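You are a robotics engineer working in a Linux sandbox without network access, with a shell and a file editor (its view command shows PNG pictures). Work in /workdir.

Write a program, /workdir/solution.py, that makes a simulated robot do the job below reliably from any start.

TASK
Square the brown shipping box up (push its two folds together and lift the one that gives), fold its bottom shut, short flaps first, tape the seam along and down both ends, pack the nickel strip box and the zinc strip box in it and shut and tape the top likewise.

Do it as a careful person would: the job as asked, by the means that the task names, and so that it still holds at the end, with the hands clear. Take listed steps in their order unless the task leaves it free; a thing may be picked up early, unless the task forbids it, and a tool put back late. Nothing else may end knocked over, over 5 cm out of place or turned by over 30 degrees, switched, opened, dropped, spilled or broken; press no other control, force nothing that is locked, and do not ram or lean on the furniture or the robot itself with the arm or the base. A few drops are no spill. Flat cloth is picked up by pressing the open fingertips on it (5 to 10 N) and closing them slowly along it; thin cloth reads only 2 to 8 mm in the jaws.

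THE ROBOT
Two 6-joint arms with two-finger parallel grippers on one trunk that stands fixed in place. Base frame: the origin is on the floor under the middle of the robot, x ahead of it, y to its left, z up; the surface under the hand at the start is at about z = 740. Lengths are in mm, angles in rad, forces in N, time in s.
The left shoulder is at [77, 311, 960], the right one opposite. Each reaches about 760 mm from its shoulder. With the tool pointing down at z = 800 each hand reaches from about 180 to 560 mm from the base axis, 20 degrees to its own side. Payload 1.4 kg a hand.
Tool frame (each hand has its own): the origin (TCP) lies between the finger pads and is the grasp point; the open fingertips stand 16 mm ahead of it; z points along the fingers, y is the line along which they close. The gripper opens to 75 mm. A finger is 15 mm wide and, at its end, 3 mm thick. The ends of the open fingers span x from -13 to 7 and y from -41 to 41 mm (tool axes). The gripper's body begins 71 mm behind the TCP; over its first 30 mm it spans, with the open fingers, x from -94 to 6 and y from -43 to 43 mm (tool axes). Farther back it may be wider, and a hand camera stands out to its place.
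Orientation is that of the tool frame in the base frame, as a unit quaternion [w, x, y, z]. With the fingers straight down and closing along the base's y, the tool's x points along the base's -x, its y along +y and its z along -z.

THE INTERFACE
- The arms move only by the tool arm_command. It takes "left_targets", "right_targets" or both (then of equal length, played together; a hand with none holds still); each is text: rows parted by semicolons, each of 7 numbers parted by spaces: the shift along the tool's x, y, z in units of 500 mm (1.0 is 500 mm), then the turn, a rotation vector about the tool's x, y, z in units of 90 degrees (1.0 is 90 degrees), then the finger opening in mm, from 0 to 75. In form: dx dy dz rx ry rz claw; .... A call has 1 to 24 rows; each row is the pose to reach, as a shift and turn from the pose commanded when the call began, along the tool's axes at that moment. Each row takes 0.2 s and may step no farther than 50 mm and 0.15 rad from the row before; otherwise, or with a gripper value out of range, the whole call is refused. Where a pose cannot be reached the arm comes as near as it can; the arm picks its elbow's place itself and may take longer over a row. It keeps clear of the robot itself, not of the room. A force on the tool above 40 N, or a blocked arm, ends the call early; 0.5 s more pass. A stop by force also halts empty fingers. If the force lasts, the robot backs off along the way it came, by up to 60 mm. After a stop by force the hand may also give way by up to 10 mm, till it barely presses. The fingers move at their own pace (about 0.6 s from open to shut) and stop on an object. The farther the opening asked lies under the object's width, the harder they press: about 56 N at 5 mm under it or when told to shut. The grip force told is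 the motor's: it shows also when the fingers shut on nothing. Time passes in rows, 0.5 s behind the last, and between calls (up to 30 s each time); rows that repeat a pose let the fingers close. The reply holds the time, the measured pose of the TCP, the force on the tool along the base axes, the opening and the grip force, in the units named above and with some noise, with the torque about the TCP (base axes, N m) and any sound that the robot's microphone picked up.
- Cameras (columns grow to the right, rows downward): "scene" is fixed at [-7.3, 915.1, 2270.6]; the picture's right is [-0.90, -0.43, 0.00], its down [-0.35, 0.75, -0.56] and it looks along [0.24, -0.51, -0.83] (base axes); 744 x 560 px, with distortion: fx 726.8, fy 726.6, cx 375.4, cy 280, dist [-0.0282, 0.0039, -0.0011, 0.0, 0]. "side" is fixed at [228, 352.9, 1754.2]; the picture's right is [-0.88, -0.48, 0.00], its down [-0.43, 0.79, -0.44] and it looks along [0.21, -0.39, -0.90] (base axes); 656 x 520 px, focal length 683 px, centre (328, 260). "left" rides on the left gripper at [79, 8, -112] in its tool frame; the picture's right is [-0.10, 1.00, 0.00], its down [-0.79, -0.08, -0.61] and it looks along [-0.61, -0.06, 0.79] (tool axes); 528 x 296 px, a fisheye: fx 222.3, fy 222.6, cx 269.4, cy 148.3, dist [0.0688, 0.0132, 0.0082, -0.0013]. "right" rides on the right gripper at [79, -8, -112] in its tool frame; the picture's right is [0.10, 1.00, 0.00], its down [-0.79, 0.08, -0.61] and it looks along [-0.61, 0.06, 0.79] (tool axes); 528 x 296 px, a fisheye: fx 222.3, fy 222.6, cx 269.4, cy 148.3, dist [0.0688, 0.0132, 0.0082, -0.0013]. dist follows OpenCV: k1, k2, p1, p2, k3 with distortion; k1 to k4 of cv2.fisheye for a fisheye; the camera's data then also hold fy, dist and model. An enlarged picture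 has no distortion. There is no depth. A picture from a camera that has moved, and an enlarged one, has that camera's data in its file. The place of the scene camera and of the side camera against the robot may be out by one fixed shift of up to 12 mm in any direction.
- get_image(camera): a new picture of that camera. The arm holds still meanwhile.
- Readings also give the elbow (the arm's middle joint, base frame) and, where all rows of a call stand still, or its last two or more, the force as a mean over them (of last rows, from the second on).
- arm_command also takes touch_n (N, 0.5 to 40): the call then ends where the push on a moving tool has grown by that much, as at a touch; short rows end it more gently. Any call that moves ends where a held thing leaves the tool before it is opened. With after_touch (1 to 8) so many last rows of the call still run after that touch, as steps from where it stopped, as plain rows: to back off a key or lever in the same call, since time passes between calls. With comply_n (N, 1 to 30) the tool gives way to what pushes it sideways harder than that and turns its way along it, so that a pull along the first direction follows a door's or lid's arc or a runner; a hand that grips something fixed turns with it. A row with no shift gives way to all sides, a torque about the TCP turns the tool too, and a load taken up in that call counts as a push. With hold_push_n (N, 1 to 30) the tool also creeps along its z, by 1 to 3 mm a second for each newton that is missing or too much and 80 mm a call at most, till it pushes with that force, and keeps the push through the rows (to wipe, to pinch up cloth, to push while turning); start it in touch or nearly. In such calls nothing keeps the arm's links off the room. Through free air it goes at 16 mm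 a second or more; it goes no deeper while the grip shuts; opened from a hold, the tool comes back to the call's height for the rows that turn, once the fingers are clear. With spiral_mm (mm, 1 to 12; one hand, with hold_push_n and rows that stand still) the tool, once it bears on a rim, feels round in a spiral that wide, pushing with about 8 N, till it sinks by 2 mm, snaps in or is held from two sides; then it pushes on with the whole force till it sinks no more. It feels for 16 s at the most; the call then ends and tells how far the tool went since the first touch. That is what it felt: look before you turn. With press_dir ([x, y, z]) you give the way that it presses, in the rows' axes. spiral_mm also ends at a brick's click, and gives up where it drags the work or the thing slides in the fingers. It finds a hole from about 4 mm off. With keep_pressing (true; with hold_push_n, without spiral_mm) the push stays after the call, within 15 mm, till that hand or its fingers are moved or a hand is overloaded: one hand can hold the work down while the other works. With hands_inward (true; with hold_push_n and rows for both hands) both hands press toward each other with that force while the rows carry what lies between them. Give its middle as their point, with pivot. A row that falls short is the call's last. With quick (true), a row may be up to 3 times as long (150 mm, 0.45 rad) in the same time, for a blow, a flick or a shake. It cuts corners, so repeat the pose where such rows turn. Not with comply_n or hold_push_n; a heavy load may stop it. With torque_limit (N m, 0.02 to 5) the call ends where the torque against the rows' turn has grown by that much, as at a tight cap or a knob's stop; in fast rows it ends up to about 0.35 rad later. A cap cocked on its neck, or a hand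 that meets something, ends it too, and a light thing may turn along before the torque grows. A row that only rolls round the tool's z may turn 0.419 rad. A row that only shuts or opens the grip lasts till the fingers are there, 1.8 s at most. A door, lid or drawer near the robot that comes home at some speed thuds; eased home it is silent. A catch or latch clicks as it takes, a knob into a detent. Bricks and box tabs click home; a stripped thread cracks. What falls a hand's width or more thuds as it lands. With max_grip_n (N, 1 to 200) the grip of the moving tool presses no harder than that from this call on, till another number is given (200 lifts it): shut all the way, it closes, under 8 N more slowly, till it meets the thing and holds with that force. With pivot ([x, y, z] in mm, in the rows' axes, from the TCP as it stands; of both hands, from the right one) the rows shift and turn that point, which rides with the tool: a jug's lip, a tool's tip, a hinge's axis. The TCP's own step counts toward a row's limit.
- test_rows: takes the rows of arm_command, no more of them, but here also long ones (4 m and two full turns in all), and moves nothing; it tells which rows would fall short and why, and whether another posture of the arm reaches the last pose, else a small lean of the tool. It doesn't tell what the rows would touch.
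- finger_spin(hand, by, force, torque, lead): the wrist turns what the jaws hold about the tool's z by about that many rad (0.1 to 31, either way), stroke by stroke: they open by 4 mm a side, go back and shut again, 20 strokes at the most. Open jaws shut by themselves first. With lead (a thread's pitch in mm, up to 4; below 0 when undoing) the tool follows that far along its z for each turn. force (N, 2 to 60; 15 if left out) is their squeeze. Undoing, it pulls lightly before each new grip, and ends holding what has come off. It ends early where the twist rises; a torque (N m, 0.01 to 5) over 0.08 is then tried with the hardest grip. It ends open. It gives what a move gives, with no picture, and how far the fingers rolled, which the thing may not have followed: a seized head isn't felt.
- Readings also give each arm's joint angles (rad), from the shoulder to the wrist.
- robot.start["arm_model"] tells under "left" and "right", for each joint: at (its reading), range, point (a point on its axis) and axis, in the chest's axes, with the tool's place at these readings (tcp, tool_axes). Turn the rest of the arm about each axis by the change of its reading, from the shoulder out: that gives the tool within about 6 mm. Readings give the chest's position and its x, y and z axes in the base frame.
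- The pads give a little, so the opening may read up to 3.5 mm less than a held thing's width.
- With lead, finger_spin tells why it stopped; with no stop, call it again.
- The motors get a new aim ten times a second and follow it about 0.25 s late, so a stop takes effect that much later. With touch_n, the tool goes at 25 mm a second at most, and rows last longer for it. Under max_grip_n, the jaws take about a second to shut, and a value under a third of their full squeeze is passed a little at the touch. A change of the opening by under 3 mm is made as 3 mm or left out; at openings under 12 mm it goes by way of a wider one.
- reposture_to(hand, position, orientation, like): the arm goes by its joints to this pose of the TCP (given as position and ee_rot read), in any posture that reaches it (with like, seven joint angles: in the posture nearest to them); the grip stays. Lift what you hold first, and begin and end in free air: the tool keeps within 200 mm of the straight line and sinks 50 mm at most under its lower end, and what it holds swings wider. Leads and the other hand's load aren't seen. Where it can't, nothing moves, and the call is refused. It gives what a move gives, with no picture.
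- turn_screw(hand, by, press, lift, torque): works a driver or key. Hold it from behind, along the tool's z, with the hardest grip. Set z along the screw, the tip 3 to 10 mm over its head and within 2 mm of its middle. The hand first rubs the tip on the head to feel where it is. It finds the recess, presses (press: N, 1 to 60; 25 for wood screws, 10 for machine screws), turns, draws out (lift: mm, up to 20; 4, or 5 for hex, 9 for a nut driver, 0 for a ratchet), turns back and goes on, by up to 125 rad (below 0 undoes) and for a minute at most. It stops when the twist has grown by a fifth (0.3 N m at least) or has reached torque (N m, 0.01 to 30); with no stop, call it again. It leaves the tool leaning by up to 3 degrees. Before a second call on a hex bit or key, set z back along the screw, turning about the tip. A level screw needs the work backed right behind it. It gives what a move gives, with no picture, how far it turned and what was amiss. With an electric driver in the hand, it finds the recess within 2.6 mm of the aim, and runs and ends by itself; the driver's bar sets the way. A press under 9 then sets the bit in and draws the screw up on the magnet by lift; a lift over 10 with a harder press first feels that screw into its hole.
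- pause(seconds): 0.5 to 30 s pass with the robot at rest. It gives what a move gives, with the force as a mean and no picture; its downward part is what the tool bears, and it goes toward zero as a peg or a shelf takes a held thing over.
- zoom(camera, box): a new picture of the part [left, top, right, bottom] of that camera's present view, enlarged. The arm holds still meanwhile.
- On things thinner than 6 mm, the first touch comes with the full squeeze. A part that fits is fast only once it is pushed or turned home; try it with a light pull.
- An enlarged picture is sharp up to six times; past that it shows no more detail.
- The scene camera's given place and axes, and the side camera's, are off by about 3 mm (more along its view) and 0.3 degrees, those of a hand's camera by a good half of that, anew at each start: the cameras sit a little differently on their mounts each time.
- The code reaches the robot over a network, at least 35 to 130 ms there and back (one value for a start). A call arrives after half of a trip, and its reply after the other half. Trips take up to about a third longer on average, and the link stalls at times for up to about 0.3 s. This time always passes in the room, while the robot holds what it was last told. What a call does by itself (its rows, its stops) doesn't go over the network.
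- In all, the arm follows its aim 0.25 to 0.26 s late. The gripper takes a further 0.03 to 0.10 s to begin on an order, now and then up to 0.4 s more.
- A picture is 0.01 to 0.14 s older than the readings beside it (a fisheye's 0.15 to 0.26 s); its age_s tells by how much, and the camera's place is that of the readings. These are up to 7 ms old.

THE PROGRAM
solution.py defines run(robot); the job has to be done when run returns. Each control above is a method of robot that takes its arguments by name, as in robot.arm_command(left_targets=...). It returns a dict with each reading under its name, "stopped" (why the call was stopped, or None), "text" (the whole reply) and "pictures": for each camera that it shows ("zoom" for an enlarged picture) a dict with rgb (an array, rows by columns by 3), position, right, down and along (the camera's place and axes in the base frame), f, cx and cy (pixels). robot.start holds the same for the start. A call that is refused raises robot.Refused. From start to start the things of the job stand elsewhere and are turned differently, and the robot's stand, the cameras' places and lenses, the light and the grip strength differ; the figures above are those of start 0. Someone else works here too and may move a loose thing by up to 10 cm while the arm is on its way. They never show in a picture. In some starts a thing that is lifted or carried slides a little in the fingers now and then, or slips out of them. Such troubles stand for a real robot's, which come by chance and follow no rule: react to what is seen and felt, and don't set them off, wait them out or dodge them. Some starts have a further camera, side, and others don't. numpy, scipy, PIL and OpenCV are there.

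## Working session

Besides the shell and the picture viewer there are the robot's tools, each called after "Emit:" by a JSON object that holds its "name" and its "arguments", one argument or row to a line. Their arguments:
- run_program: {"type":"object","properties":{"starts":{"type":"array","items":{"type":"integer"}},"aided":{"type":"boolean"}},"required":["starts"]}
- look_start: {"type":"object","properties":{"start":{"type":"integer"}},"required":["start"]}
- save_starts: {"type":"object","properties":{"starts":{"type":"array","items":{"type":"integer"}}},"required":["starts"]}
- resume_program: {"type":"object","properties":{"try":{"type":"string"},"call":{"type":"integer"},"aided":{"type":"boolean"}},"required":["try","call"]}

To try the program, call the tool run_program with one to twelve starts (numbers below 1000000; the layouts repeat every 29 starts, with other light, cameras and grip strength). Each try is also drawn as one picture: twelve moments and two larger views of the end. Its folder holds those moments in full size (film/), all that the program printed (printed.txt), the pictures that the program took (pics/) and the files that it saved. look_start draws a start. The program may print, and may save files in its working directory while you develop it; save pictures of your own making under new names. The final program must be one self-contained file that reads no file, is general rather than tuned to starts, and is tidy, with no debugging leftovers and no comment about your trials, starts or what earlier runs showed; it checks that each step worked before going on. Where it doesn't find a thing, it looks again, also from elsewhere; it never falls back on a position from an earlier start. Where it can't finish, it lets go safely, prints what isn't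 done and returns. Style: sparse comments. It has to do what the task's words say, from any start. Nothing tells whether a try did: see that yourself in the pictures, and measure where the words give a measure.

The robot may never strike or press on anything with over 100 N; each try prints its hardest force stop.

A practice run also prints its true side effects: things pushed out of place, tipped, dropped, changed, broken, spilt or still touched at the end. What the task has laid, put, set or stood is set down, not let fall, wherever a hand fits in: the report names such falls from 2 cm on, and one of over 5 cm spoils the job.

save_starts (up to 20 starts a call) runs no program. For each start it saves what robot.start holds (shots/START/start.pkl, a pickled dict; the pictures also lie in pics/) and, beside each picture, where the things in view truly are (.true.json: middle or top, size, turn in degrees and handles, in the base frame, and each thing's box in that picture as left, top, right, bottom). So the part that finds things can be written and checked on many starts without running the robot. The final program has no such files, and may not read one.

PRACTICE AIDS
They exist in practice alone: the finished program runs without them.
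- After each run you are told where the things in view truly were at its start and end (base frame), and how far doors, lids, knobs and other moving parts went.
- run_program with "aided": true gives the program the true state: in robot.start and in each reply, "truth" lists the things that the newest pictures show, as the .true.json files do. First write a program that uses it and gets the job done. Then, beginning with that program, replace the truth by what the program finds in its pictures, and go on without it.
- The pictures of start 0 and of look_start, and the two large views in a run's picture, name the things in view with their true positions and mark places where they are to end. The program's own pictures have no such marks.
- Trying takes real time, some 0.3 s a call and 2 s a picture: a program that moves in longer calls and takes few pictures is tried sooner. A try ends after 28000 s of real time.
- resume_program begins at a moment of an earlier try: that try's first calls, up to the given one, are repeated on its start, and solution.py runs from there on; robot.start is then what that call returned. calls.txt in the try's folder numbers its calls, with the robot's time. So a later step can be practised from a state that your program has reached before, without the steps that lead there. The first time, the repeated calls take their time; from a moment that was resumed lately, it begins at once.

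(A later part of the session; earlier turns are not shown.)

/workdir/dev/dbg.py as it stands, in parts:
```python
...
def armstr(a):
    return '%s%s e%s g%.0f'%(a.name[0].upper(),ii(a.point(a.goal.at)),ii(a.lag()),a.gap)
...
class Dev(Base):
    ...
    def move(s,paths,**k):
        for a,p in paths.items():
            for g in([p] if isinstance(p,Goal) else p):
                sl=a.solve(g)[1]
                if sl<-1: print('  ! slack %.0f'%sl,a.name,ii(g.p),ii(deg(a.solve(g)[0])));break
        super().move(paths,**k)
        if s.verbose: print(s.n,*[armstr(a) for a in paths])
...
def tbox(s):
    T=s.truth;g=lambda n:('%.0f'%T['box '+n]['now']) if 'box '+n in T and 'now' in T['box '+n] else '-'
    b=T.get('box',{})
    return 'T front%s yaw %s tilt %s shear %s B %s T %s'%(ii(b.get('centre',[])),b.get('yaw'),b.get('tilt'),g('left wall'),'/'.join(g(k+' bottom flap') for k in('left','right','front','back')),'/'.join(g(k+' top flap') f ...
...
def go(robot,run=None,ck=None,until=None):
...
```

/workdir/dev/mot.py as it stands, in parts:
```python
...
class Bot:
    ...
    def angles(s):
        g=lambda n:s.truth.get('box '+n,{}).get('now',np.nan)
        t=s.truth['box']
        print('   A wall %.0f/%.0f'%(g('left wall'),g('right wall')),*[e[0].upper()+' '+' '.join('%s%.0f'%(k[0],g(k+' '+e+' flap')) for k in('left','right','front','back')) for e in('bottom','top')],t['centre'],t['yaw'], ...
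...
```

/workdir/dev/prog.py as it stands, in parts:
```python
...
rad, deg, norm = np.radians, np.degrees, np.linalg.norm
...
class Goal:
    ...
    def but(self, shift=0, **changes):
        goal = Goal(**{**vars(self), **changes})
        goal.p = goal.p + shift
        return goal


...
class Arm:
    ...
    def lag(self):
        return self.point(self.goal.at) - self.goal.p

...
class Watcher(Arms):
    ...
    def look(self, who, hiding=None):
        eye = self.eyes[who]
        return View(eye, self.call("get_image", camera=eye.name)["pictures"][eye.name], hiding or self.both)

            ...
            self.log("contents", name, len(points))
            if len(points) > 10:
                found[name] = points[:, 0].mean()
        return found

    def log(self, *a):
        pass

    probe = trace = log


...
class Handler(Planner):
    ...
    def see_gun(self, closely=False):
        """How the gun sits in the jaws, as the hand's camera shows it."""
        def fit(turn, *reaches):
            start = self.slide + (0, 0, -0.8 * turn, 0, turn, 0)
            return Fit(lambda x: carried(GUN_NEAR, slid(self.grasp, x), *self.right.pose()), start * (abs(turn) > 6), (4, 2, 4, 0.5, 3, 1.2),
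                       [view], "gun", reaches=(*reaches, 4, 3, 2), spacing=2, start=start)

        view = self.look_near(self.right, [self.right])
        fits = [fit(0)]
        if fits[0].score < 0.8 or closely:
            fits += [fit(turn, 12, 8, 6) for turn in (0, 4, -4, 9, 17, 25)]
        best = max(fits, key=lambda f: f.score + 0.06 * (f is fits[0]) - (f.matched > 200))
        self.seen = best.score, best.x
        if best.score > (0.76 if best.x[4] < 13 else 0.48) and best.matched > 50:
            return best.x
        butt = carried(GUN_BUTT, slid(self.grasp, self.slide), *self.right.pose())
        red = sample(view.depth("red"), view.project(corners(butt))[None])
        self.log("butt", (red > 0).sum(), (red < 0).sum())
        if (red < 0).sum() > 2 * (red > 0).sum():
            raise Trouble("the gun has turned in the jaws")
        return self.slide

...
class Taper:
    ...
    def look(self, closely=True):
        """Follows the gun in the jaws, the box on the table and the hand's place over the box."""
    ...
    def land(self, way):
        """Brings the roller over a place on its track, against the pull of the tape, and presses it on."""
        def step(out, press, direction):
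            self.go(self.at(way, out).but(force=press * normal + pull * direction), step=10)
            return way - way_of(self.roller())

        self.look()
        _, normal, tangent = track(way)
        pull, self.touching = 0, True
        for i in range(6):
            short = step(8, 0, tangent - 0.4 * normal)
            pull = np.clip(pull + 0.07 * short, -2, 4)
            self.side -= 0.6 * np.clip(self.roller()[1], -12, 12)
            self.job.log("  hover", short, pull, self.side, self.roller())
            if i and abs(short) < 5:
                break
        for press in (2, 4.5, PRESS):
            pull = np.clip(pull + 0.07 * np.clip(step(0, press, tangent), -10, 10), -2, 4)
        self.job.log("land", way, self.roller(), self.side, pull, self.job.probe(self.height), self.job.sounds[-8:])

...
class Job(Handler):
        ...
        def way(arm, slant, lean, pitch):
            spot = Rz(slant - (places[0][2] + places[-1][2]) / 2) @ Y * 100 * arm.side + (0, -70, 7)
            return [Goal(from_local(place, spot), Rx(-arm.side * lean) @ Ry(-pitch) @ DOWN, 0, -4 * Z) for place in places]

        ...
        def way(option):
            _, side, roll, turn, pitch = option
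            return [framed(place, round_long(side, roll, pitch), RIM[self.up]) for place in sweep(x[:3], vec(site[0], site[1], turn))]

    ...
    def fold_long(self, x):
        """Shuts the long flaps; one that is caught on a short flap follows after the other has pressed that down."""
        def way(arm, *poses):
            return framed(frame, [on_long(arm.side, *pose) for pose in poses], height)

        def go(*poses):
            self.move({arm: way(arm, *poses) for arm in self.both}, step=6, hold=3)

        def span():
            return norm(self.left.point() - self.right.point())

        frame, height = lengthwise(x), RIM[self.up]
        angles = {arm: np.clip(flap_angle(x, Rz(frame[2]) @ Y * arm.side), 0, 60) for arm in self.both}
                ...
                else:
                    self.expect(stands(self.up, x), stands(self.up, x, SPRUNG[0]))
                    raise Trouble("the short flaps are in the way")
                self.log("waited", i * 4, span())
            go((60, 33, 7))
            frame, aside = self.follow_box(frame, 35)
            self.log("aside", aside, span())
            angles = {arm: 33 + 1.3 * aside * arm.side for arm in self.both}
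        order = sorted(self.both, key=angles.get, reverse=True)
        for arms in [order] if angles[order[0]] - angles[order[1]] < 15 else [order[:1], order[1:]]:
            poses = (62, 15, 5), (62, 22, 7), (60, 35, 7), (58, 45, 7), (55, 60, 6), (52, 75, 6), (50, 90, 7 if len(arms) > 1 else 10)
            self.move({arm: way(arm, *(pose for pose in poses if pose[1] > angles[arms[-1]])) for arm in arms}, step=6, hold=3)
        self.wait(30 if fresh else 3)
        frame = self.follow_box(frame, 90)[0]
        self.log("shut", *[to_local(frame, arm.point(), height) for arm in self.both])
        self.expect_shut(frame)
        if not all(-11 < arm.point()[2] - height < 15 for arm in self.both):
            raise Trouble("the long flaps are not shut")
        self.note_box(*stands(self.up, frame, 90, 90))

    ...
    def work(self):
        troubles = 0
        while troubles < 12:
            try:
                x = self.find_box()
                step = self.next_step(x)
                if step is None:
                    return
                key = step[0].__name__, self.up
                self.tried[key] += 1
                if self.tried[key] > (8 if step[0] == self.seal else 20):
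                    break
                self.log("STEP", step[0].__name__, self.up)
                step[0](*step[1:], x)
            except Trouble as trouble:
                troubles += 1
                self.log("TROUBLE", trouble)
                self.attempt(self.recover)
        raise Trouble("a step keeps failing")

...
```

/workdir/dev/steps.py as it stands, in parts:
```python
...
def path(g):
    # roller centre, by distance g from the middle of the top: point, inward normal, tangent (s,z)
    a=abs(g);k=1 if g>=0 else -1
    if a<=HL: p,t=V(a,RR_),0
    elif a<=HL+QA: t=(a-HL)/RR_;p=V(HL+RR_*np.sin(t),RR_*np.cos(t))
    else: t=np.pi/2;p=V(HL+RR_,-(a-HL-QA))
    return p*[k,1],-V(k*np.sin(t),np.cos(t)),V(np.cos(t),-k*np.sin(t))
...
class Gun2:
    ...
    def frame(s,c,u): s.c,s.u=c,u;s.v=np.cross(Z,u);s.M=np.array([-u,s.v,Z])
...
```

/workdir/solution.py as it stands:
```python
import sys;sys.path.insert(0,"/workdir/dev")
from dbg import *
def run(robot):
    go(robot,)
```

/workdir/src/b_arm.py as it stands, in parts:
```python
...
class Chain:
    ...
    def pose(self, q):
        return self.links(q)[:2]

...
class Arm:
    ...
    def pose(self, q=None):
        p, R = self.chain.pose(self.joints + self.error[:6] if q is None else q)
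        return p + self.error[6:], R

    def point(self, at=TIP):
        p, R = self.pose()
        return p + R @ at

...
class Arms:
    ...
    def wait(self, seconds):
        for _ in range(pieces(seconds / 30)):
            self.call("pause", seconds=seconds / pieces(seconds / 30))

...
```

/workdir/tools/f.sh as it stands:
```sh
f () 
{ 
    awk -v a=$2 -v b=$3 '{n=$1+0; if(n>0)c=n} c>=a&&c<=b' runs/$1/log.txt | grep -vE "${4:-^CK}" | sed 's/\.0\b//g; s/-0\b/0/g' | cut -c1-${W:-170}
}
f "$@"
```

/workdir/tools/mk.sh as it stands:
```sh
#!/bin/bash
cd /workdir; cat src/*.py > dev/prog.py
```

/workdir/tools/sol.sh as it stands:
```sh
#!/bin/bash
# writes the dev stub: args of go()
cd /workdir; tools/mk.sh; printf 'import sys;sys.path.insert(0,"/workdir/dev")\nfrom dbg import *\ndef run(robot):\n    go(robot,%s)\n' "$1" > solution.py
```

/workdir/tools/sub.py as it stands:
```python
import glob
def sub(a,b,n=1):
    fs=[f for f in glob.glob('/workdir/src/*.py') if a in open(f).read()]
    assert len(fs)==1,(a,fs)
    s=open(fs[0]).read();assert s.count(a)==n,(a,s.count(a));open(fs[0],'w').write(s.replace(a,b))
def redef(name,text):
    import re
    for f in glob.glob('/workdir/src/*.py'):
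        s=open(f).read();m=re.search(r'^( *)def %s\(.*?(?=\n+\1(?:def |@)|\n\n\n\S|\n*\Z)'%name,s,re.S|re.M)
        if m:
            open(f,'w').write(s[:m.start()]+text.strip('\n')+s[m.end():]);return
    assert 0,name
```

```bash
cd /workdir; python3 - <<'E'
import sys;sys.path.insert(0,'tools')
from sub import *
sub('''        order = sorted(self.both, key=angles.get, reverse=True)
        for arms in [order] if angles[order[0]] - angles[order[1]] < 15 else [order[:1], order[1:]]:
            poses = (62, 15, 5), (62, 22, 7), (60, 35, 7), (58, 45, 7), (55, 60, 6), (52, 75, 6), (50, 90, 7 if len(arms) > 1 else 10)
            self.move({arm: way(arm, *(pose for pose in poses if pose[1] > angles[arms[-1]])) for arm in arms}, step=6, hold=3)
''','''        first, last = sorted(self.both, key=angles.get, reverse=True)
        if angles[first] - angles[last] < 15:
            go(*rest(last))
        else:
            self.move({first: way(first, *rest(first), (50, 90, 14))}, step=6, hold=3)
            self.peek()
            self.wait(20)
            for goal in way(last, *rest(last)):
                self.move({last: goal, first: first.goal.but(force=-goal.force * (1, 1, 0) - 14 * Z)}, step=6, hold=2)
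                self.peek()
                if norm(last.lag()) > 25:
                    break
''')
sub('''        def span():
            return norm(self.left.point() - self.right.point())

        frame, height''','''        def rest(arm):
            poses = (62, 15, 5), (62, 22, 7), (60, 35, 7), (58, 45, 7), (55, 60, 6), (52, 75, 6), (50, 90, 7)
            return [pose for pose in poses if pose[1] > angles[arm]]

        def span():
            return norm(self.left.point() - self.right.point())

        frame, height''')
sub('''        if not all(-11 < arm.point()[2] - height < 15 for arm in self.both):''','''        if span() > 65 or not all(-11 < arm.point()[2] - height < 15 for arm in self.both):''')
sub("    probe = trace = log","    probe = trace = peek = log")
E
cat >> dev/dbg.py <<'E'
def _peek(s):
    s.look('scene');s.look(s.left);print(s.n,'peek',*[armstr(a) for a in s.both],tbox(s))
Dev.peek=_peek
E
sed -n 60p dev/dbg.py | cut -c1-100; grep -n "def tbox" -A4 dev/dbg.py | cut -c200-500; tools/sol.sh "'114_start141','245','turn_over'"
```

```text
    def move(s,paths,**k):



.join(g(k+' top flap') for k in('left','right','front','back')))
```

Emit:
{"name": "resume_program", "arguments": {
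  "try": "114_start141",
  "call": 245,
  "aided": true
}}

```text
start 141: the program ran to its end; ended at 1181 s after 333 calls; force stops 0; side effects: none; picture: runs/115_start141/film.png
truly, at the start (base frame, mm): brown shipping box middle [431.0, -79.0, 742.0], turned -81.0 degrees; nickel strip box middle [421.0, 101.0, 758.0], turned -37.0 degrees; brown shipping box inside top [391.0, -85.0, 813.0], turned -81.0 degrees; zinc strip box middle [554.0, 59.0, 758.0], turned -63.0 degrees; red tape gun middle [548.0, -507.0, 769.0], turned 7.0 degrees; brown shipping box right bottom flap middle [380.0, -259.0, 744.0], turned to -0.0 degrees (shut 90.0, open 0.0); brown shipping box back bottom flap middle [371.0, -230.0, 751.0], turned to 0.0 degrees (shut 90.0, open 0.0); brown shipping box right wall middle [456.0, -248.0, 744.0], turned to 2.0 degrees (shut 90.0, open 0.0); brown shipping box back wall middle [452.0, -218.0, 751.0], turned to 178.0 degrees (shut 90.0, open 0.0); brown shipping box back top flap middle [532.0, -205.0, 751.0], turned to 0.0 degrees (shut 90.0, open 0.0)
truly, at the end (base frame, mm): brown shipping box middle [452.0, -104.0, 856.0], turned -178.0 degrees; nickel strip box middle [409.0, 133.0, 758.0], turned 1.0 degrees; brown shipping box inside top [454.0, -175.0, 896.0], turned -178.0 degrees; zinc strip box middle [528.0, 136.0, 758.0], turned -90.0 degrees; brown shipping box right bottom flap middle [385.0, -179.0, 898.0], turned to 89.9 degrees (shut 90.0, open 0.0); brown shipping box right wall middle [350.0, -179.0, 856.0], turned to 87.7 degrees (shut 90.0, open 0.0); brown shipping box back bottom flap middle [450.0, -212.0, 902.0], turned to 90.0 degrees (shut 90.0, open 0.0); brown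 shipping box back wall middle [451.0, -248.0, 856.0], turned to 92.3 degrees (shut 90.0, open 0.0); brown shipping box front bottom flap middle [453.0, -139.0, 902.0], turned to 90.3 degrees (shut 90.0, open 0.0); brown shipping box right top flap middle [349.0, -179.0, 779.0], turned to -0.2 degrees (shut 90.0, open 0.0); brown shipping box back top flap middle [451.0, -248.0, 775.0], turned to -0.4 degrees (shut 90.0, open 0.0); brown shipping box left bottom flap middle [517.0, -172.0, 898.0], turned to 89.9 degrees (shut 90.0, open 0.0); brown shipping box left wall middle [553.0, -172.0, 856.0], turned to 87.7 degrees (shut 90.0, open 0.0); brown shipping box front top flap middle [452.0, -109.0, 775.0], turned to 8.4 degrees (shut 90.0, open 0.0); brown shipping box left top flap middle [553.0, -173.0, 779.0], turned to 0.7 degrees (shut 90.0, open 0.0); red tape gun middle [553.0, -510.0, 769.0], turned 7.0 degrees
truly, parts that move: brown shipping box right bottom flap turns from 90 (shut) to 0 (open) degrees: -0 at the start, -0 to 143.5 on the way, 89.9 at the end; brown shipping box back bottom flap turns from 90 (shut) to 0 (open) degrees: 0 at the start, -2 to 90.4 on the way, 90 at the end; brown shipping box right wall turns from 90 (shut) to 0 (open) degrees: 2 at the start, 2 to 135 on the way, 87.7 at the end; brown shipping box back wall turns from 90 (shut) to 0 (open) degrees: 178 at the start, 45 to 178 on the way, 92.3 at the end; brown shipping box back top flap turns from 90 (shut) to 0 (open) degrees: 0 at the start, -12.7 to 2.5 on the way, -0.4 at the end; brown shipping box front bottom flap turns from 90 (shut) to 0 (open) degrees: 0 at the start, -1.6 to 90.4 on the way, 90.3 at the end; brown shipping box left bottom flap turns from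 90 (shut) to 0 (open) degrees: 0 at the start, 0 to 142.6 on the way, 89.9 at the end; brown shipping box left wall turns from 90 (shut) to 0 (open) degrees: 2 at the start, 2 to 135 on the way, 87.7 at the end
```

```bash
cd /workdir; tools/f.sh 115_start141 252 600 '^CK|confirm|pinch|^[0-9]+ box|^[0-9]+ gun' | cut -c1-160 | head -60
```

```text
     T front(459,-105,856) yaw 170 tilt 90 shear 88 B 89/86/53/8 T 0/0/8/0
252 site bottom (444.4,-179.6,-8.3,31.2) 10.7 11.6
252 STEP seal bottom
261 peek L(444,-160,902) e(-3,-1,-3) g0 R(430,-253,962) e(-2,0,-5) g0 T front(458,-107,856) yaw 170 tilt 90 shear 88 B 90/90/90/8 T 0/0/6/2
265 peek L(442,-162,902) e(-5,-3,-3) g0 R(430,-236,959) e(-3,3,-4) g0 T front(458,-107,856) yaw 170 tilt 90 shear 88 B 90/90/90/16 T 0/0/6/2
268 peek L(442,-162,902) e(-5,-3,-4) g0 R(431,-227,955) e(-4,5,-6) g0 T front(459,-100,855) yaw 170 tilt 90 shear 88 B 90/90/90/19 T 0/0/11/-2
271 peek L(440,-164,893) e(-8,-5,-13) g0 R(431,-214,945) e(-6,6,-8) g0 T front(462,-80,853) yaw 169 tilt 88 shear 87 B 90/90/90/11 T 0/0/19/-1
274 peek L(440,-164,892) e(-7,-5,-14) g0 R(430,-215,932) e(-8,-2,-14) g0 T front(462,-80,852) yaw 169 tilt 88 shear 87 B 90/90/90/12 T 0/0/19/-1
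277 peek L(440,-163,892) e(-7,-3,-13) g0 R(432,-220,913) e(-7,-14,-19) g0 T front(462,-79,852) yaw 169 tilt 88 shear 87 B 90/90/90/10 T 0/0/19/-2
280 peek L(443,-159,890) e(-4,0,-15) g0 R(433,-216,904) e(-7,-13,-15) g0 T front(464,-73,852) yaw 170 tilt 88 shear 87 B 90/90/90/8 T 0/0/19/-4
283 peek L(444,-157,889) e(-3,2,-16) g0 R(433,-216,902) e(-7,-13,-3) g0 T front(464,-72,852) yaw 170 tilt 88 shear 87 B 90/90/90/8 T 0/0/19/-4
287 shut (-3.2,-13.8,-13.7) (-4.3,-71.6,0.8)
287 TROUBLE the long flaps are not shut
     T front(461,-73,856) yaw 170 tilt 90 shear 87 B 89/87/51/8 T 0/0/9/-1
296 site bottom (444.4,-179.6,-8.3,31.2) -2.34 11.6
296 STEP slide_box bottom
308 swing (444.4,-179.6,-8.3,820) 0.64 (0.2,0,-3.8)
     T front(454,-106,856) yaw 173 tilt 90 shear 87 B 89/87/51/8 T 0/0/8/-1
318 site bottom (444.4,-179.6,-8.3,31.2) 9.5 11.6
318 STEP seal bottom
327 peek L(440,-162,903) e(-6,-3,-3) g0 R(434,-253,961) e(-2,0,-6) g0 T front(454,-109,856) yaw 173 tilt 90 shear 87 B 90/90/90/8 T 0/0/6/2
331 peek L(439,-163,902) e(-7,-3,-3) g0 R(435,-237,959) e(-2,3,-4) g0 T front(454,-107,856) yaw 173 tilt 90 shear 87 B 90/90/90/17 T 0/0/7/1
334 peek L(439,-163,901) e(-7,-4,-4) g0 R(434,-229,955) e(-4,3,-6) g0 T front(455,-102,855) yaw 173 tilt 90 shear 87 B 90/90/90/19 T 0/0/11/-2
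337 peek L(439,-163,901) e(-7,-4,-5) g0 R(435,-224,942) e(-4,-2,-11) g0 T front(456,-92,853) yaw 173 tilt 89 shear 87 B 90/90/90/18 T 0/0/18/-2
340 peek L(439,-163,900) e(-7,-3,-5) g0 R(437,-228,929) e(-2,-14,-17) g0 T front(456,-91,853) yaw 173 tilt 89 shear 87 B 90/90/90/18 T 0/0/18/-3
343 peek L(441,-160,900) e(-5,0,-5) g0 R(438,-233,911) e(-2,-26,-22) g0 T front(456,-90,852) yaw 173 tilt 88 shear 87 B 90/90/90/11 T 0/0/19/-4
347 shut (-5.6,4.9,-2.3) (0.9,-66.3,6.2)
347 TROUBLE the long flaps are not shut
     T front(455,-100,856) yaw 173 tilt 90 shear 87 B 89/87/53/8 T 0/0/9/0
356 site bottom (444.4,-179.6,-8.3,31.2) 10.5 11.6
356 STEP seal bottom
365 peek L(441,-153,902) e(-6,1,-3) g0 R(434,-245,961) e(-2,1,-5) g0 T front(455,-100,856) yaw 173 tilt 90 shear 87 B 90/90/90/8 T 0/0/9/1
369 peek L(440,-155,902) e(-6,-1,-4) g0 R(434,-231,959) e(-3,3,-5) g0 T front(455,-100,856) yaw 173 tilt 90 shear 87 B 90/90/90/15 T 0/0/9/1
372 peek L(439,-155,902) e(-7,-2,-4) g0 R(434,-225,956) e(-4,2,-5) g0 T front(455,-100,856) yaw 173 tilt 90 shear 87 B 90/90/90/22 T 0/0/9/1
375 peek L(440,-156,902) e(-7,-2,-4) g0 R(434,-215,949) e(-5,0,-4) g0 T front(456,-95,855) yaw 173 tilt 89 shear 87 B 90/90/90/30 T 0/0/12/-2
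378 peek L(440,-156,901) e(-6,-2,-4) g0 R(435,-206,942) e(-5,3,-4) g0 T front(456,-95,855) yaw 173 tilt 89 shear 87 B 90/90/90/43 T 0/0/12/-2
381 peek L(441,-156,902) e(-6,-2,-4) g0 R(436,-199,932) e(-4,2,0) g0 T front(456,-95,855) yaw 173 tilt 89 shear 87 B 90/90/90/57 T 0/0/12/-2
384 peek L(441,-155,902) e(-5,-1,-3) g0 R(437,-194,918) e(-4,4,0) g0 T front(456,-95,855) yaw 173 tilt 89 shear 87 B 90/90/90/74 T 0/0/12/-2
387 peek L(442,-155,902) e(-5,-1,-4) g0 R(437,-194,905) e(-4,4,-1) g0 T front(456,-96,855) yaw 173 tilt 89 shear 87 B 90/90/90/90 T 0/0/12/-2
391 shut (-3.6,17,0.7) (-3.7,-20.7,2.1)
394 held (-71.5,-11.1,-1.8)
401 at gun (0.7,0.5,2.7)
  ! slack -5 right (584,-189,939) (-5,51,24,86,32,93)
415   hover -11.1 0.78 0.34 (130.6,0.6,-33.9)
416   hover -10 -1.48 0.66 (130.1,0.5,-35)
417   hover -6.7 -1.94 0.83 (125.9,0.3,-38.3)
418   hover -5.8 -2.00 0.58 (122.2,0.4,-39.2)
419   hover -5.2 -2.00 0.32 (121.7,0.4,-39.8)
420   hover -4.6 -2.00 0.03 (121.1,0.5,-40.4)
423 land -167.7 (105.2,2.6,-60.2) 0.03 0.10 true(111,0,-61) err(-6,2,0) raw(-3,6,2) box(0,4,0) seen 0.8 (1,-2,1,-1) sight 1 57 
432 -183/3 -177/4 -176/2 -175/2 -174/2 -169/-4 P1/1.2 true(112,-3,-44) err(-5,1,0) raw(-9,9,2) box(-1,6,2) seen 0.8 (2,-2,1,0) sight 1 53
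441 -167/-2 -162/3 -161/3 -159/3 -158/3 -159/-1 P2/2.5 true(112,-2,-33) err(-3,0,-4) raw(-6,12,0) box(1,6,2) seen 0.9 (2,-2,1,0) sight 1 48
450 -159/-1 -156/0 -155/0 -153/2 -149/2 -144/2 P3/3.2 true(114,1,-17) err(-6,1,-4) raw(-9,12,1) box(0,5,2) seen 0.9 (2,-2,1,0) sight 1 48
451 rolled 19 3 -134.1 true(112,5,-8) err(-3,-2,-3) raw(-6,9,1) box(0,5,2) seen 0.9 (2,-2,1,0) sight 1 48
457   hover 0.70 0.05 -4 (86.7,-1.7,22.1)
458   hover 1.40 0.15 -3 (87.4,-1.7,21)
461 land -86 (82.9,-7.1,6.1) -3 0.25 true(72,-2,12) err(11,-5,-6) raw(1,5,-2) box(0,5,2) seen 0.9 (0,-2,2,-1) sight 0.9 33 rip
471 -83/-7 -73/-3 -71/-4 -70/-4 -70/-3 -58/3 P2/1.2 true(58,0,12) err(-2,1,-1) raw(1,6,-3) box(1,7,2) seen 0.9 (0,-2,1,-1) sight 0.7 59
480 -56/1 -57/1 -55/1 -55/1 -52/3 -45/7 P3/1 true(38,5,12) err(0,-1,-4) raw(2,3,-4) box(1,7,2) seen 0.9 (1,-2,1,-1) sight 0.7 60
489 -37/5 -28/3 -22/1 -20/1 -18/-1 -14/-2 P5/0.1 true(11,-2,13) err(-1,0,-4) raw(2,2,-5) box(1,5,2) seen 0.9 (1,-2,1,0) sight 1 127
```

```bash
cd /workdir; tools/f.sh 115_start141 490 700 '^CK|confirm|pinch|^[0-9]+ box|^[0-9]+ gun|^[0-9]+ -?[0-9]+/' | cut -c1-160 | head -24; python3 - <<'E'
import sys;sys.path.insert(0,'tools')
from sub import *
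sub('''            self.move({first: way(first, *rest(first), (50, 90, 14))}, step=6, hold=3)
            self.peek()
            self.wait(20)
            for goal in way(last, *rest(last)):
                self.move({last: goal, first: first.goal.but(force=-goal.force * (1, 1, 0) - 14 * Z)}, step=6, hold=2)
                self.peek()
                if norm(last.lag()) > 25:
                    break
''','''            self.move({first: way(first, *rest(first)[:-2], (48, 75, 6), (43, 90, 8), (43, 90, 21))}, step=6, hold=3)
            self.peek()
            for goal in way(last, *rest(last)):
                self.move({last: goal, first: first.goal.but(force=-goal.force * (1, 1, 0) - 21 * Z)}, step=6, hold=2)
                self.peek()
                if norm(last.lag()) > 16:
                    break
            self.move({first: first.goal.but(force=-7 * Z)})
''')
sub('''"""Shuts the long flaps; one that is caught on a short flap follows after the other has pressed that down."""''','''"""Shuts the long flaps together; if one stays behind, it follows while the other hand holds the box down."""''')
sub("if span() > 65 or","if span() > 68 or")
sub("pull = np.clip(pull + 0.07 * short, -2, 4)","pull = np.clip(pull + 0.07 * short, -1, 4)")
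sub("if i and abs(short) < 5:","if i and short < 5:")
sub("-10, 10), -2, 4)","-10, 10), -1, 4)")
E
tools/sol.sh "'114_start141','245','turn_over'"
```

```text
522 butt 27 0
531 butt 27 0
534 rolled 48 10 82.5 true(-91,-1,12) err(9,1,-13) raw(7,4,-9) box(5,7,0) seen 0.7 (2,-4,0,-1) sight 1 41
537 butt 27 0
540   hover 3.3 0.23 0.13 (-119.9,2.1,-14.7)
541   hover 1.66 0.34 -1.27 (-121.7,1.9,-16.3)
544 land 140.7 (-105.9,-6,-11.8) -1.27 1.32 true(-119,-7,-16) err(13,1,4) raw(11,2,-4) box(4,6,0) seen 0.7 (2,-4,0,-1) sight 0.5 10 ipriprip
546 butt 27 0
553 butt 27 0
556 rolled 6 2 169.7 true(-117,6,-56) err(-2,-3,9) raw(12,-2,0) box(3,5,1) seen 0.6 (15,-9,2,-2) sight 0.6 11
560 ** snap 
560 cut 48
561 whole True
568 down (9.4,-4,13) (0.8,0.4,0)
     T front(452,-104,856) yaw -178 tilt 90 shear 88 B 90/90/90/90 T 1/0/8/0
STOPPED
```

Emit:
{"name": "resume_program", "arguments": {
  "try": "114_start141",
  "call": 245,
  "aided": true
}}

```text
start 141: the program ran to its end; ended at 997 s after 247 calls; force stops 0; side effects: none; picture: runs/116_start141/film.png
truly, at the start (base frame, mm): brown shipping box middle [431.0, -79.0, 742.0], turned -81.0 degrees; nickel strip box middle [421.0, 101.0, 758.0], turned -37.0 degrees; brown shipping box inside top [391.0, -85.0, 813.0], turned -81.0 degrees; zinc strip box middle [554.0, 59.0, 758.0], turned -63.0 degrees; red tape gun middle [548.0, -507.0, 769.0], turned 7.0 degrees; brown shipping box right bottom flap middle [380.0, -259.0, 744.0], turned to -0.0 degrees (shut 90.0, open 0.0); brown shipping box back bottom flap middle [371.0, -230.0, 751.0], turned to 0.0 degrees (shut 90.0, open 0.0); brown shipping box right wall middle [456.0, -248.0, 744.0], turned to 2.0 degrees (shut 90.0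, open 0.0); brown shipping box back wall middle [452.0, -218.0, 751.0], turned to 178.0 degrees (shut 90.0, open 0.0); brown shipping box back top flap middle [532.0, -205.0, 751.0], turned to 0.0 degrees (shut 90.0, open 0.0)
truly, at the end (base frame, mm): brown shipping box middle [457.0, -113.0, 856.0], turned 179.0 degrees; nickel strip box middle [409.0, 133.0, 758.0], turned 1.0 degrees; brown shipping box inside top [456.0, -184.0, 896.0], turned 179.0 degrees; zinc strip box middle [528.0, 136.0, 758.0], turned -90.0 degrees; brown shipping box right bottom flap middle [387.0, -185.0, 898.0], turned to 90.0 degrees (shut 90.0, open 0.0); brown shipping box right wall middle [351.0, -183.0, 856.0], turned to 87.7 degrees (shut 90.0, open 0.0); brown shipping box back bottom flap middle [450.0, -220.0, 902.0], turned to 90.0 degrees (shut 90.0, open 0.0); brown shipping box back wall middle [449.0, -256.0, 856.0], turned to 92.3 degrees (shut 90.0, open 0.0); brown shipping box front bottom flap middle [457.0, -148.0, 902.0], turned to 90.3 degrees (shut 90.0, open 0.0); brown shipping box right top flap middle [351.0, -183.0, 779.0], turned to -0.2 degrees (shut 90.0, open 0.0); brown shipping box back top flap middle [449.0, -257.0, 775.0], turned to -0.4 degrees (shut 90.0, open 0.0); brown shipping box left bottom flap middle [520.0, -184.0, 898.0], turned to 90.0 degrees (shut 90.0, open 0.0); brown shipping box left wall middle [555.0, -186.0, 856.0], turned to 87.7 degrees (shut 90.0, open 0.0); brown shipping box front top flap middle [457.0, -119.0, 775.0], turned to 8.6 degrees (shut 90.0, open 0.0); brown shipping box left top flap middle [555.0, -187.0, 779.0], turned to 0.8 degrees (shut 90.0, open 0.0); red tape gun middle [556.0, -509.0, 769.0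], turned 8.0 degrees
truly, parts that move: brown shipping box right bottom flap turns from 90 (shut) to 0 (open) degrees: -0 at the start, -0 to 90.1 on the way, 90 at the end; brown shipping box back bottom flap turns from 90 (shut) to 0 (open) degrees: 0 at the start, 0 to 90.4 on the way, 90 at the end; brown shipping box right wall turns from 90 (shut) to 0 (open) degrees: 2 at the start, 2 to 87.7 on the way, 87.7 at the end; brown shipping box back wall turns from 90 (shut) to 0 (open) degrees: 178 at the start, 92.3 to 178 on the way, 92.3 at the end; brown shipping box back top flap turns from 90 (shut) to 0 (open) degrees: 0 at the start, -4.8 to 0.6 on the way, -0.4 at the end; brown shipping box front bottom flap turns from 90 (shut) to 0 (open) degrees: 52.9 at the start, 52.9 to 90.4 on the way, 90.3 at the end; brown shipping box left bottom flap turns from 90 (shut) to 0 (open) degrees: 88.6 at the start, 88.6 to 90.1 on the way, 90 at the end; brown shipping box front top flap turns from 90 (shut) to 0 (open) degrees: 7.7 at the start, 7.7 to 19.1 on the way, 8.6 at the end
```

```bash
cd /workdir; tools/f.sh 116_start141 252 600 '^CK|confirm|pinch|^[0-9]+ box|^[0-9]+ gun|^[0-9]+ -?[0-9]+/|butt' | cut -c1-160 | head -50
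```

```text
     T front(459,-105,856) yaw 170 tilt 90 shear 88 B 89/86/53/8 T 0/0/8/0
252 site bottom (444.4,-179.6,-8.3,31.2) 10.6 11.6
252 STEP seal bottom
261 peek L(447,-155,903) e(-2,-3,-2) g0 R(429,-252,962) e(-3,0,-4) g0 T front(459,-104,856) yaw 170 tilt 90 shear 88 B 90/90/90/8 T 0/0/8/0
264 peek L(444,-157,903) e(-4,-5,-3) g0 R(430,-234,958) e(-4,4,-5) g0 T front(459,-104,856) yaw 170 tilt 90 shear 88 B 90/90/90/14 T 0/0/8/0
267 peek L(445,-155,902) e(-4,-3,-3) g0 R(431,-227,957) e(-4,5,-4) g0 T front(459,-102,855) yaw 170 tilt 90 shear 88 B 90/90/90/19 T 0/0/10/-1
270 peek L(445,-152,900) e(-3,0,-5) g0 R(433,-222,943) e(-4,-2,-10) g0 T front(461,-92,854) yaw 170 tilt 89 shear 88 B 90/90/90/20 T 0/0/16/-4
273 peek L(446,-149,900) e(-2,3,-6) g0 R(433,-223,931) e(-5,-9,-14) g0 T front(461,-89,852) yaw 170 tilt 89 shear 88 B 90/90/90/18 T 0/0/19/-5
278 shut (-1.9,17.1,0.8) (-5.4,-57.9,25.3)
278 TROUBLE the long flaps are not shut
     T front(459,-101,856) yaw 170 tilt 90 shear 88 B 89/89/53/8 T 0/0/9/0
287 site bottom (444.4,-179.6,-8.3,31.2) 10.4 11.6
287 STEP seal bottom
296 peek L(444,-151,902) e(-4,-3,-3) g0 R(433,-242,961) e(0,-1,-5) g0 T front(462,-106,856) yaw 169 tilt 90 shear 88 B 90/90/90/9 T 0/0/8/0
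299 peek L(444,-151,902) e(-5,-3,-3) g0 R(432,-224,956) e(-4,3,-5) g0 T front(462,-102,855) yaw 169 tilt 89 shear 88 B 90/90/90/22 T 0/0/12/-2
302 peek L(445,-149,902) e(-4,-1,-4) g0 R(433,-213,950) e(-4,2,-3) g0 T front(463,-97,854) yaw 169 tilt 89 shear 88 B 90/90/90/30 T 0/0/15/-4
305 peek L(444,-149,901) e(-5,-1,-4) g0 R(435,-207,945) e(-4,2,-1) g0 T front(463,-97,854) yaw 169 tilt 89 shear 88 B 90/90/90/39 T 0/0/15/-4
308 peek L(444,-149,901) e(-5,-1,-4) g0 R(437,-198,933) e(-3,3,1) g0 T front(463,-97,854) yaw 169 tilt 89 shear 88 B 90/90/90/55 T 0/0/15/-4
311 peek L(445,-149,901) e(-4,-1,-4) g0 R(438,-193,919) e(-2,6,0) g0 T front(463,-97,854) yaw 169 tilt 89 shear 88 B 90/90/90/74 T 0/0/15/-4
314 peek L(446,-149,901) e(-3,-1,-5) g0 R(438,-194,905) e(-2,4,-1) g0 T front(463,-99,854) yaw 169 tilt 89 shear 88 B 90/90/90/90 T 0/0/15/-3
319 shut (-1.9,24.3,0.3) (-3.1,-19.1,1.8)
322 held (-70.8,-12.8,-2.8)
329 at gun (-1.8,0.3,2.6)
343   hover 3.3 0.23 -1.14 (123.5,1.9,-48.3)
344   hover 2.96 0.44 -1.42 (125.9,0.5,-48)
347 land -167.7 (108.9,3.4,-49.3) -1.42 1.43 true(115,4,-51) err(-6,-1,2) raw(-6,3,2) box(-2,5,0) seen 0.9 (1,-2,1,-1) sight 0.9 55 
368 rolled 15 3 -138.9 true(114,0,-12) err(-7,2,-4) raw(-17,15,0) box(-7,10,3) seen 0.9 (0,-2,1,0) sight 0.9 49
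374   hover 2.40 0.17 -2.93 (88.4,-4,22.2)
375   hover 1.00 0.24 -2.58 (87,0.6,22.6)
378 land -86 (82.4,-5.9,5.1) -2.58 0.15 true(71,-2,12) err(11,-4,-7) raw(-8,9,-3) box(-6,10,3) seen 0.9 (0,-2,2,-1) sight 1 32 rip
445 rolled 45 10 85.4 true(-89,0,11) err(4,1,-8) raw(2,7,-8) box(0,9,0) seen 0.8 (3,-5,0,-1) sight 1 49
451   hover 15 1.05 0.18 (-116.9,6.6,-3)
452   hover 0.83 1.11 0.38 (-124.6,0.9,-17.2)
455 land 140.7 (-102.5,-8.6,-12.5) 0.38 1.28 true(-119,-3,-22) err(16,-6,9) raw(14,-4,-1) box(6,6,3) seen 0.7 (2,-4,0,-1) sight 0.5 12 ipriprip
470 rolled 6 2 166 true(-117,11,-54) err(-3,-6,10) raw(13,-4,0) box(3,5,2) seen 0.6 (12,-8,0,-2) sight 0.6 9
474 ** snap 
474 cut 48
475 whole True
482 down (9.9,-5.9,12.7) (0.7,0.4,0)
     T front(457,-113,856) yaw 179 tilt 90 shear 88 B 90/90/90/90 T 1/0/9/0
STOPPED
```

```bash
cd /workdir; python3 - <<'E'
import sys;sys.path.insert(0,'tools')
from sub import *
sub('''            self.peek()
            for goal in way(last, *rest(last)):
                self.move({last: goal, first: first.goal.but(force=-goal.force * (1, 1, 0) - 21 * Z)}, step=6, hold=2)
                self.peek()
                if norm(last.lag()) > 16:
                    break
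''','''            for goal in way(last, *((r + 3, a, 1.4 * force) if a < 40 else (r, a, force) for r, a, force in rest(last))):
                self.move({last: goal, first: first.goal.but(force=-goal.force * (1, 1, 0) - 21 * Z)}, step=6, hold=6)
                self.peek()
                if (Rz(-frame[2]) @ last.lag())[1] * last.side > 8:
                    break
''')
sub('''        self.log("butt", (red > 0).sum(), (red < 0).sum())
''','')
sub('''                self.log("TROUBLE", trouble)
''','''                self.log("TROUBLE", trouble)
                print("Beginning anew: %s." % trouble)
''')
E
tools/sol.sh ""; mkdir -p old/c18a; cp src/*.py old/c18a/
```

```text
(no output)
```

Emit:
{"name": "run_program", "arguments": {
  "starts": [141,146,150,152,163,174,177,180,183,186,189,192],
  "aided": true
}}

```text
start 141: the program ran to its end; ended at 1593 s after 768 calls; force stops 6, the hardest at 40 N; side effects: none; picture: runs/117_start141/film.png
truly, at the start (base frame, mm): brown shipping box middle [431.0, -79.0, 742.0], turned -81.0 degrees; nickel strip box middle [421.0, 101.0, 758.0], turned -37.0 degrees; brown shipping box inside top [391.0, -85.0, 813.0], turned -81.0 degrees; zinc strip box middle [554.0, 59.0, 758.0], turned -63.0 degrees; red tape gun middle [548.0, -507.0, 769.0], turned 7.0 degrees; brown shipping box right bottom flap middle [380.0, -259.0, 744.0], turned to -0.0 degrees (shut 90.0, open 0.0); brown shipping box back bottom flap middle [371.0, -230.0, 751.0], turned to 0.0 degrees (shut 90.0, open 0.0); brown shipping box right wall middle [456.0, -248.0, 744.0], turned to 2.0 degrees (shut 90.0, open 0.0); brown shipping box back wall middle [452.0, -218.0, 751.0], turned to 178.0 degrees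 (shut 90.0, open 0.0); brown shipping box back top flap middle [532.0, -205.0, 751.0], turned to 0.0 degrees (shut 90.0, open 0.0)
truly, at the end (base frame, mm): brown shipping box middle [442.0, -62.0, 787.0], turned 5.0 degrees; nickel strip box middle [457.0, -112.0, 763.0], turned -85.0 degrees; brown shipping box inside top [449.0, -133.0, 748.0], turned 5.0 degrees; zinc strip box middle [363.0, 104.0, 758.0], turned -92.0 degrees; brown shipping box left top flap middle [347.0, -142.0, 865.0], turned to -1.4 degrees (shut 90.0, open 0.0); brown shipping box back top flap middle [457.0, -205.0, 869.0], turned to -0.3 degrees (shut 90.0, open 0.0); brown shipping box left wall middle [348.0, -143.0, 788.0], turned to 89.3 degrees (shut 90.0, open 0.0); brown shipping box back wall middle [457.0, -205.0, 788.0], turned to 90.7 degrees (shut 90.0, open 0.0); brown shipping box front top flap middle [442.0, -62.0, 869.0], turned to 1.4 degrees (shut 90.0, open 0.0); brown shipping box left bottom flap middle [383.0, -139.0, 746.0], turned to 89.7 degrees (shut 90.0, open 0.0); brown shipping box back bottom flap middle [454.0, -169.0, 742.0], turned to 89.8 degrees (shut 90.0, open 0.0); brown shipping box right top flap middle [551.0, -124.0, 865.0], turned to -0.0 degrees (shut 90.0, open 0.0); brown shipping box front bottom flap middle [445.0, -97.0, 742.0], turned to 89.8 degrees (shut 90.0, open 0.0); brown shipping box right wall middle [551.0, -124.0, 788.0], turned to 89.3 degrees (shut 90.0, open 0.0); brown shipping box right bottom flap middle [515.0, -128.0, 746.0], turned to 89.6 degrees (shut 90.0, open 0.0); red tape gun middle [555.0, -506.0, 769.0], turned 7.0 degrees
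truly, parts that move: brown shipping box right bottom flap turns from 90 (shut) to 0 (open) degrees: -0 at the start, -0 to 144 on the way, 89.6 at the end; brown shipping box back bottom flap turns from 90 (shut) to 0 (open) degrees: 0 at the start, -2.3 to 90.4 on the way, 89.8 at the end; brown shipping box right wall turns from 90 (shut) to 0 (open) degrees: 2 at the start, 2 to 135 on the way, 89.3 at the end; brown shipping box back wall turns from 90 (shut) to 0 (open) degrees: 178 at the start, 45 to 178 on the way, 90.7 at the end; brown shipping box back top flap turns from 90 (shut) to 0 (open) degrees: 0 at the start, -2.2 to 1.3 on the way, -0.3 at the end; brown shipping box front bottom flap turns from 90 (shut) to 0 (open) degrees: 0 at the start, -2.5 to 90.3 on the way, 89.8 at the end; brown shipping box left bottom flap turns from 90 (shut) to 0 (open) degrees: 0 at the start, 0 to 142.3 on the way, 89.7 at the end; brown shipping box left wall turns from 90 (shut) to 0 (open) degrees: 2 at the start, 2 to 135 on the way, 89.3 at the end

start 146: the program ran to its end; ended at 2692 s after 1341 calls; force stops 0; side effects: none; picture: runs/117_start146/film.png
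truly, at the start (base frame, mm): brown shipping box middle [293.0, -8.0, 742.0], turned -67.0 degrees; nickel strip box middle [236.0, 174.0, 758.0], turned -59.0 degrees; brown shipping box inside top [257.0, -24.0, 813.0], turned -67.0 degrees; zinc strip box middle [372.0, 180.0, 758.0], turned -52.0 degrees; brown shipping box left wall middle [282.0, 19.0, 748.0], turned to 2.0 degrees (shut 90.0, open 0.0); brown shipping box left bottom flap middle [210.0, -11.0, 748.0], turned to 0.0 degrees (shut 90.0, open 0.0); brown shipping box front bottom flap middle [219.0, -40.0, 742.0], turned to 0.0 degrees (shut 90.0, open 0.0); brown shipping box left top flap middle [353.0, 50.0, 748.0], turned to 0.0 degrees (shut 90.0, open 0.0); brown shipping box back wall middle [349.0, -137.0, 751.0], turned to 178.0 degrees (shut 90.0, open 0.0); brown shipping box front top flap middle [368.0, 24.0, 742.0], turned to 0.0 degrees (shut 90.0, open 0.0); brown shipping box back bottom flap middle [274.0, -169.0, 751.0], turned to 0.0 degrees (shut 90.0, open 0.0); brown shipping box right wall middle [361.0, -165.0, 744.0], turned to 2.0 degrees (shut 90.0, open 0.0); brown shipping box back top flap middle [423.0, -105.0, 751.0], turned to 0.0 degrees (shut 90.0, open 0.0); brown shipping box right bottom flap middle [289.0, -195.0, 744.0], turned to -0.0 degrees (shut 90.0, open 0.0); brown shipping box right top flap middle [432.0, -134.0, 744.0], turned to -0.0 degrees (shut 90.0, open 0.0); red tape gun middle [375.0, -344.0, 769.0], turned 6.0 degrees
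truly, at the end (base frame, mm): brown shipping box middle [366.0, 41.0, 787.0], turned 21.0 degrees; nickel strip box middle [423.0, -14.0, 773.0], turned 110.0 degrees; zinc strip box middle [358.0, -31.0, 765.0], turned -71.0 degrees; red tape gun middle [393.0, -346.0, 769.0], turned 6.0 degrees; brown shipping box left top flap middle [329.0, -49.0, 829.0], turned to 90.0 degrees (shut 90.0, open 0.0); brown shipping box back top flap middle [404.0, -60.0, 833.0], turned to 90.1 degrees (shut 90.0, open 0.0); brown shipping box left wall middle [296.0, -62.0, 787.0], turned to 89.8 degrees (shut 90.0, open 0.0); brown shipping box back wall middle [416.0, -93.0, 787.0], turned to 90.2 degrees (shut 90.0, open 0.0); brown shipping box front top flap middle [378.0, 8.0, 833.0], turned to 90.3 degrees (shut 90.0, open 0.0); brown shipping box left bottom flap middle [329.0, -49.0, 745.0], turned to 89.7 degrees (shut 90.0, open 0.0); brown shipping box back bottom flap middle [404.0, -60.0, 742.0], turned to 90.0 degrees (shut 90.0, open 0.0); brown shipping box right top flap middle [453.0, -3.0, 829.0], turned to 90.0 degrees (shut 90.0, open 0.0); brown shipping box front bottom flap middle [378.0, 8.0, 742.0], turned to 90.0 degrees (shut 90.0, open 0.0); brown shipping box right wall middle [486.0, 10.0, 787.0], turned to 89.8 degrees (shut 90.0, open 0.0)
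truly, parts that move: brown shipping box left wall turns from 90 (shut) to 0 (open) degrees: 2 at the start, 2 to 135 on the way, 89.8 at the end; brown shipping box left bottom flap turns from 90 (shut) to 0 (open) degrees: 0 at the start, 0 to 141.8 on the way, 89.7 at the end; brown shipping box front bottom flap turns from 90 (shut) to 0 (open) degrees: 0 at the start, -1 to 90.3 on the way, 90 at the end; brown shipping box left top flap turns from 90 (shut) to 0 (open) degrees: 0 at the start, 0 to 129.3 on the way, 90 at the end; brown shipping box back wall turns from 90 (shut) to 0 (open) degrees: 178 at the start, 45 to 178 on the way, 90.2 at the end; brown shipping box front top flap turns from 90 (shut) to 0 (open) degrees: 0 at the start, -1.4 to 90.4 on the way, 90.3 at the end; brown shipping box back bottom flap turns from 90 (shut) to 0 (open) degrees: 0 at the start, -3.8 to 90.3 on the way, 90 at the end; brown shipping box right wall turns from 90 (shut) to 0 (open) degrees: 2 at the start, 2 to 135 on the way, 89.8 at the end

start 150: the program ran to its end; ended at 1626 s after 840 calls; force stops 0; side effects: none; picture: runs/117_start150/film.png
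truly, at the start (base frame, mm): brown shipping box middle [412.0, -162.0, 742.0], turned -74.0 degrees; nickel strip box middle [318.0, 72.0, 758.0], turned 49.0 degrees; brown shipping box inside top [374.0, -173.0, 813.0], turned -74.0 degrees; zinc strip box middle [506.0, 42.0, 758.0], turned 75.0 degrees; brown shipping box left bottom flap middle [329.0, -155.0, 748.0], turned to 0.0 degrees (shut 90.0, open 0.0); brown shipping box front bottom flap middle [334.0, -185.0, 742.0], turned to 0.0 degrees (shut 90.0, open 0.0); brown shipping box left wall middle [403.0, -133.0, 748.0], turned to 2.0 degrees (shut 90.0, open 0.0); brown shipping box back bottom flap middle [373.0, -319.0, 751.0], turned to 0.0 degrees (shut 90.0, open 0.0); brown shipping box back wall middle [451.0, -296.0, 751.0], turned to 178.0 degrees (shut 90.0, open 0.0); brown shipping box left top flap middle [477.0, -111.0, 748.0], turned to 0.0 degrees (shut 90.0, open 0.0); brown shipping box front top flap middle [490.0, -139.0, 742.0], turned to 0.0 degrees (shut 90.0, open 0.0); brown shipping box back top flap middle [529.0, -273.0, 751.0], turned to 0.0 degrees (shut 90.0, open 0.0); box leaflet middle [673.0, -155.0, 873.0], turned -85.0 degrees; red tape gun middle [440.0, -527.0, 769.0], turned 0.0 degrees
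truly, at the end (base frame, mm): brown shipping box middle [390.0, 39.0, 787.0], turned 13.0 degrees; nickel strip box middle [427.0, -17.0, 764.0], turned -76.0 degrees; brown shipping box inside top [407.0, -31.0, 748.0], turned 13.0 degrees; zinc strip box middle [373.0, -36.0, 765.0], turned 102.0 degrees; brown shipping box left top flap middle [343.0, -46.0, 829.0], turned to 90.0 degrees (shut 90.0, open 0.0); brown shipping box back top flap middle [416.0, -66.0, 833.0], turned to 90.0 degrees (shut 90.0, open 0.0); brown shipping box back wall middle [424.0, -101.0, 787.0], turned to 90.2 degrees (shut 90.0, open 0.0); brown shipping box left wall middle [308.0, -55.0, 787.0], turned to 89.8 degrees (shut 90.0, open 0.0); red tape gun middle [464.0, -538.0, 769.0], turned -1.0 degrees; brown shipping box front top flap middle [398.0, 4.0, 833.0], turned to 90.3 degrees (shut 90.0, open 0.0); brown shipping box left bottom flap middle [343.0, -46.0, 745.0], turned to 89.7 degrees (shut 90.0, open 0.0); brown shipping box back bottom flap middle [416.0, -66.0, 742.0], turned to 90.0 degrees (shut 90.0, open 0.0); brown shipping box right top flap middle [471.0, -16.0, 829.0], turned to 90.0 degrees (shut 90.0, open 0.0); brown shipping box front bottom flap middle [398.0, 4.0, 742.0], turned to 90.0 degrees (shut 90.0, open 0.0)
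truly, parts that move: brown shipping box left bottom flap turns from 90 (shut) to 0 (open) degrees: 0 at the start, 0 to 142 on the way, 89.7 at the end; brown shipping box front bottom flap turns from 90 (shut) to 0 (open) degrees: 0 at the start, 0 to 90.3 on the way, 90 at the end; brown shipping box left wall turns from 90 (shut) to 0 (open) degrees: 2 at the start, 2 to 135 on the way, 89.8 at the end; brown shipping box back bottom flap turns from 90 (shut) to 0 (open) degrees: 0 at the start, -2 to 90.4 on the way, 90 at the end; brown shipping box back wall turns from 90 (shut) to 0 (open) degrees: 178 at the start, 45 to 178 on the way, 90.2 at the end; brown shipping box left top flap turns from 90 (shut) to 0 (open) degrees: 0 at the start, 0 to 129.3 on the way, 90 at the end; brown shipping box front top flap turns from 90 (shut) to 0 (open) degrees: 0 at the start, -1.1 to 90.3 on the way, 90.3 at the end; brown shipping box back top flap turns from 90 (shut) to 0 (open) degrees: 0 at the start, -1.7 to 90.3 on the way, 90 at the end

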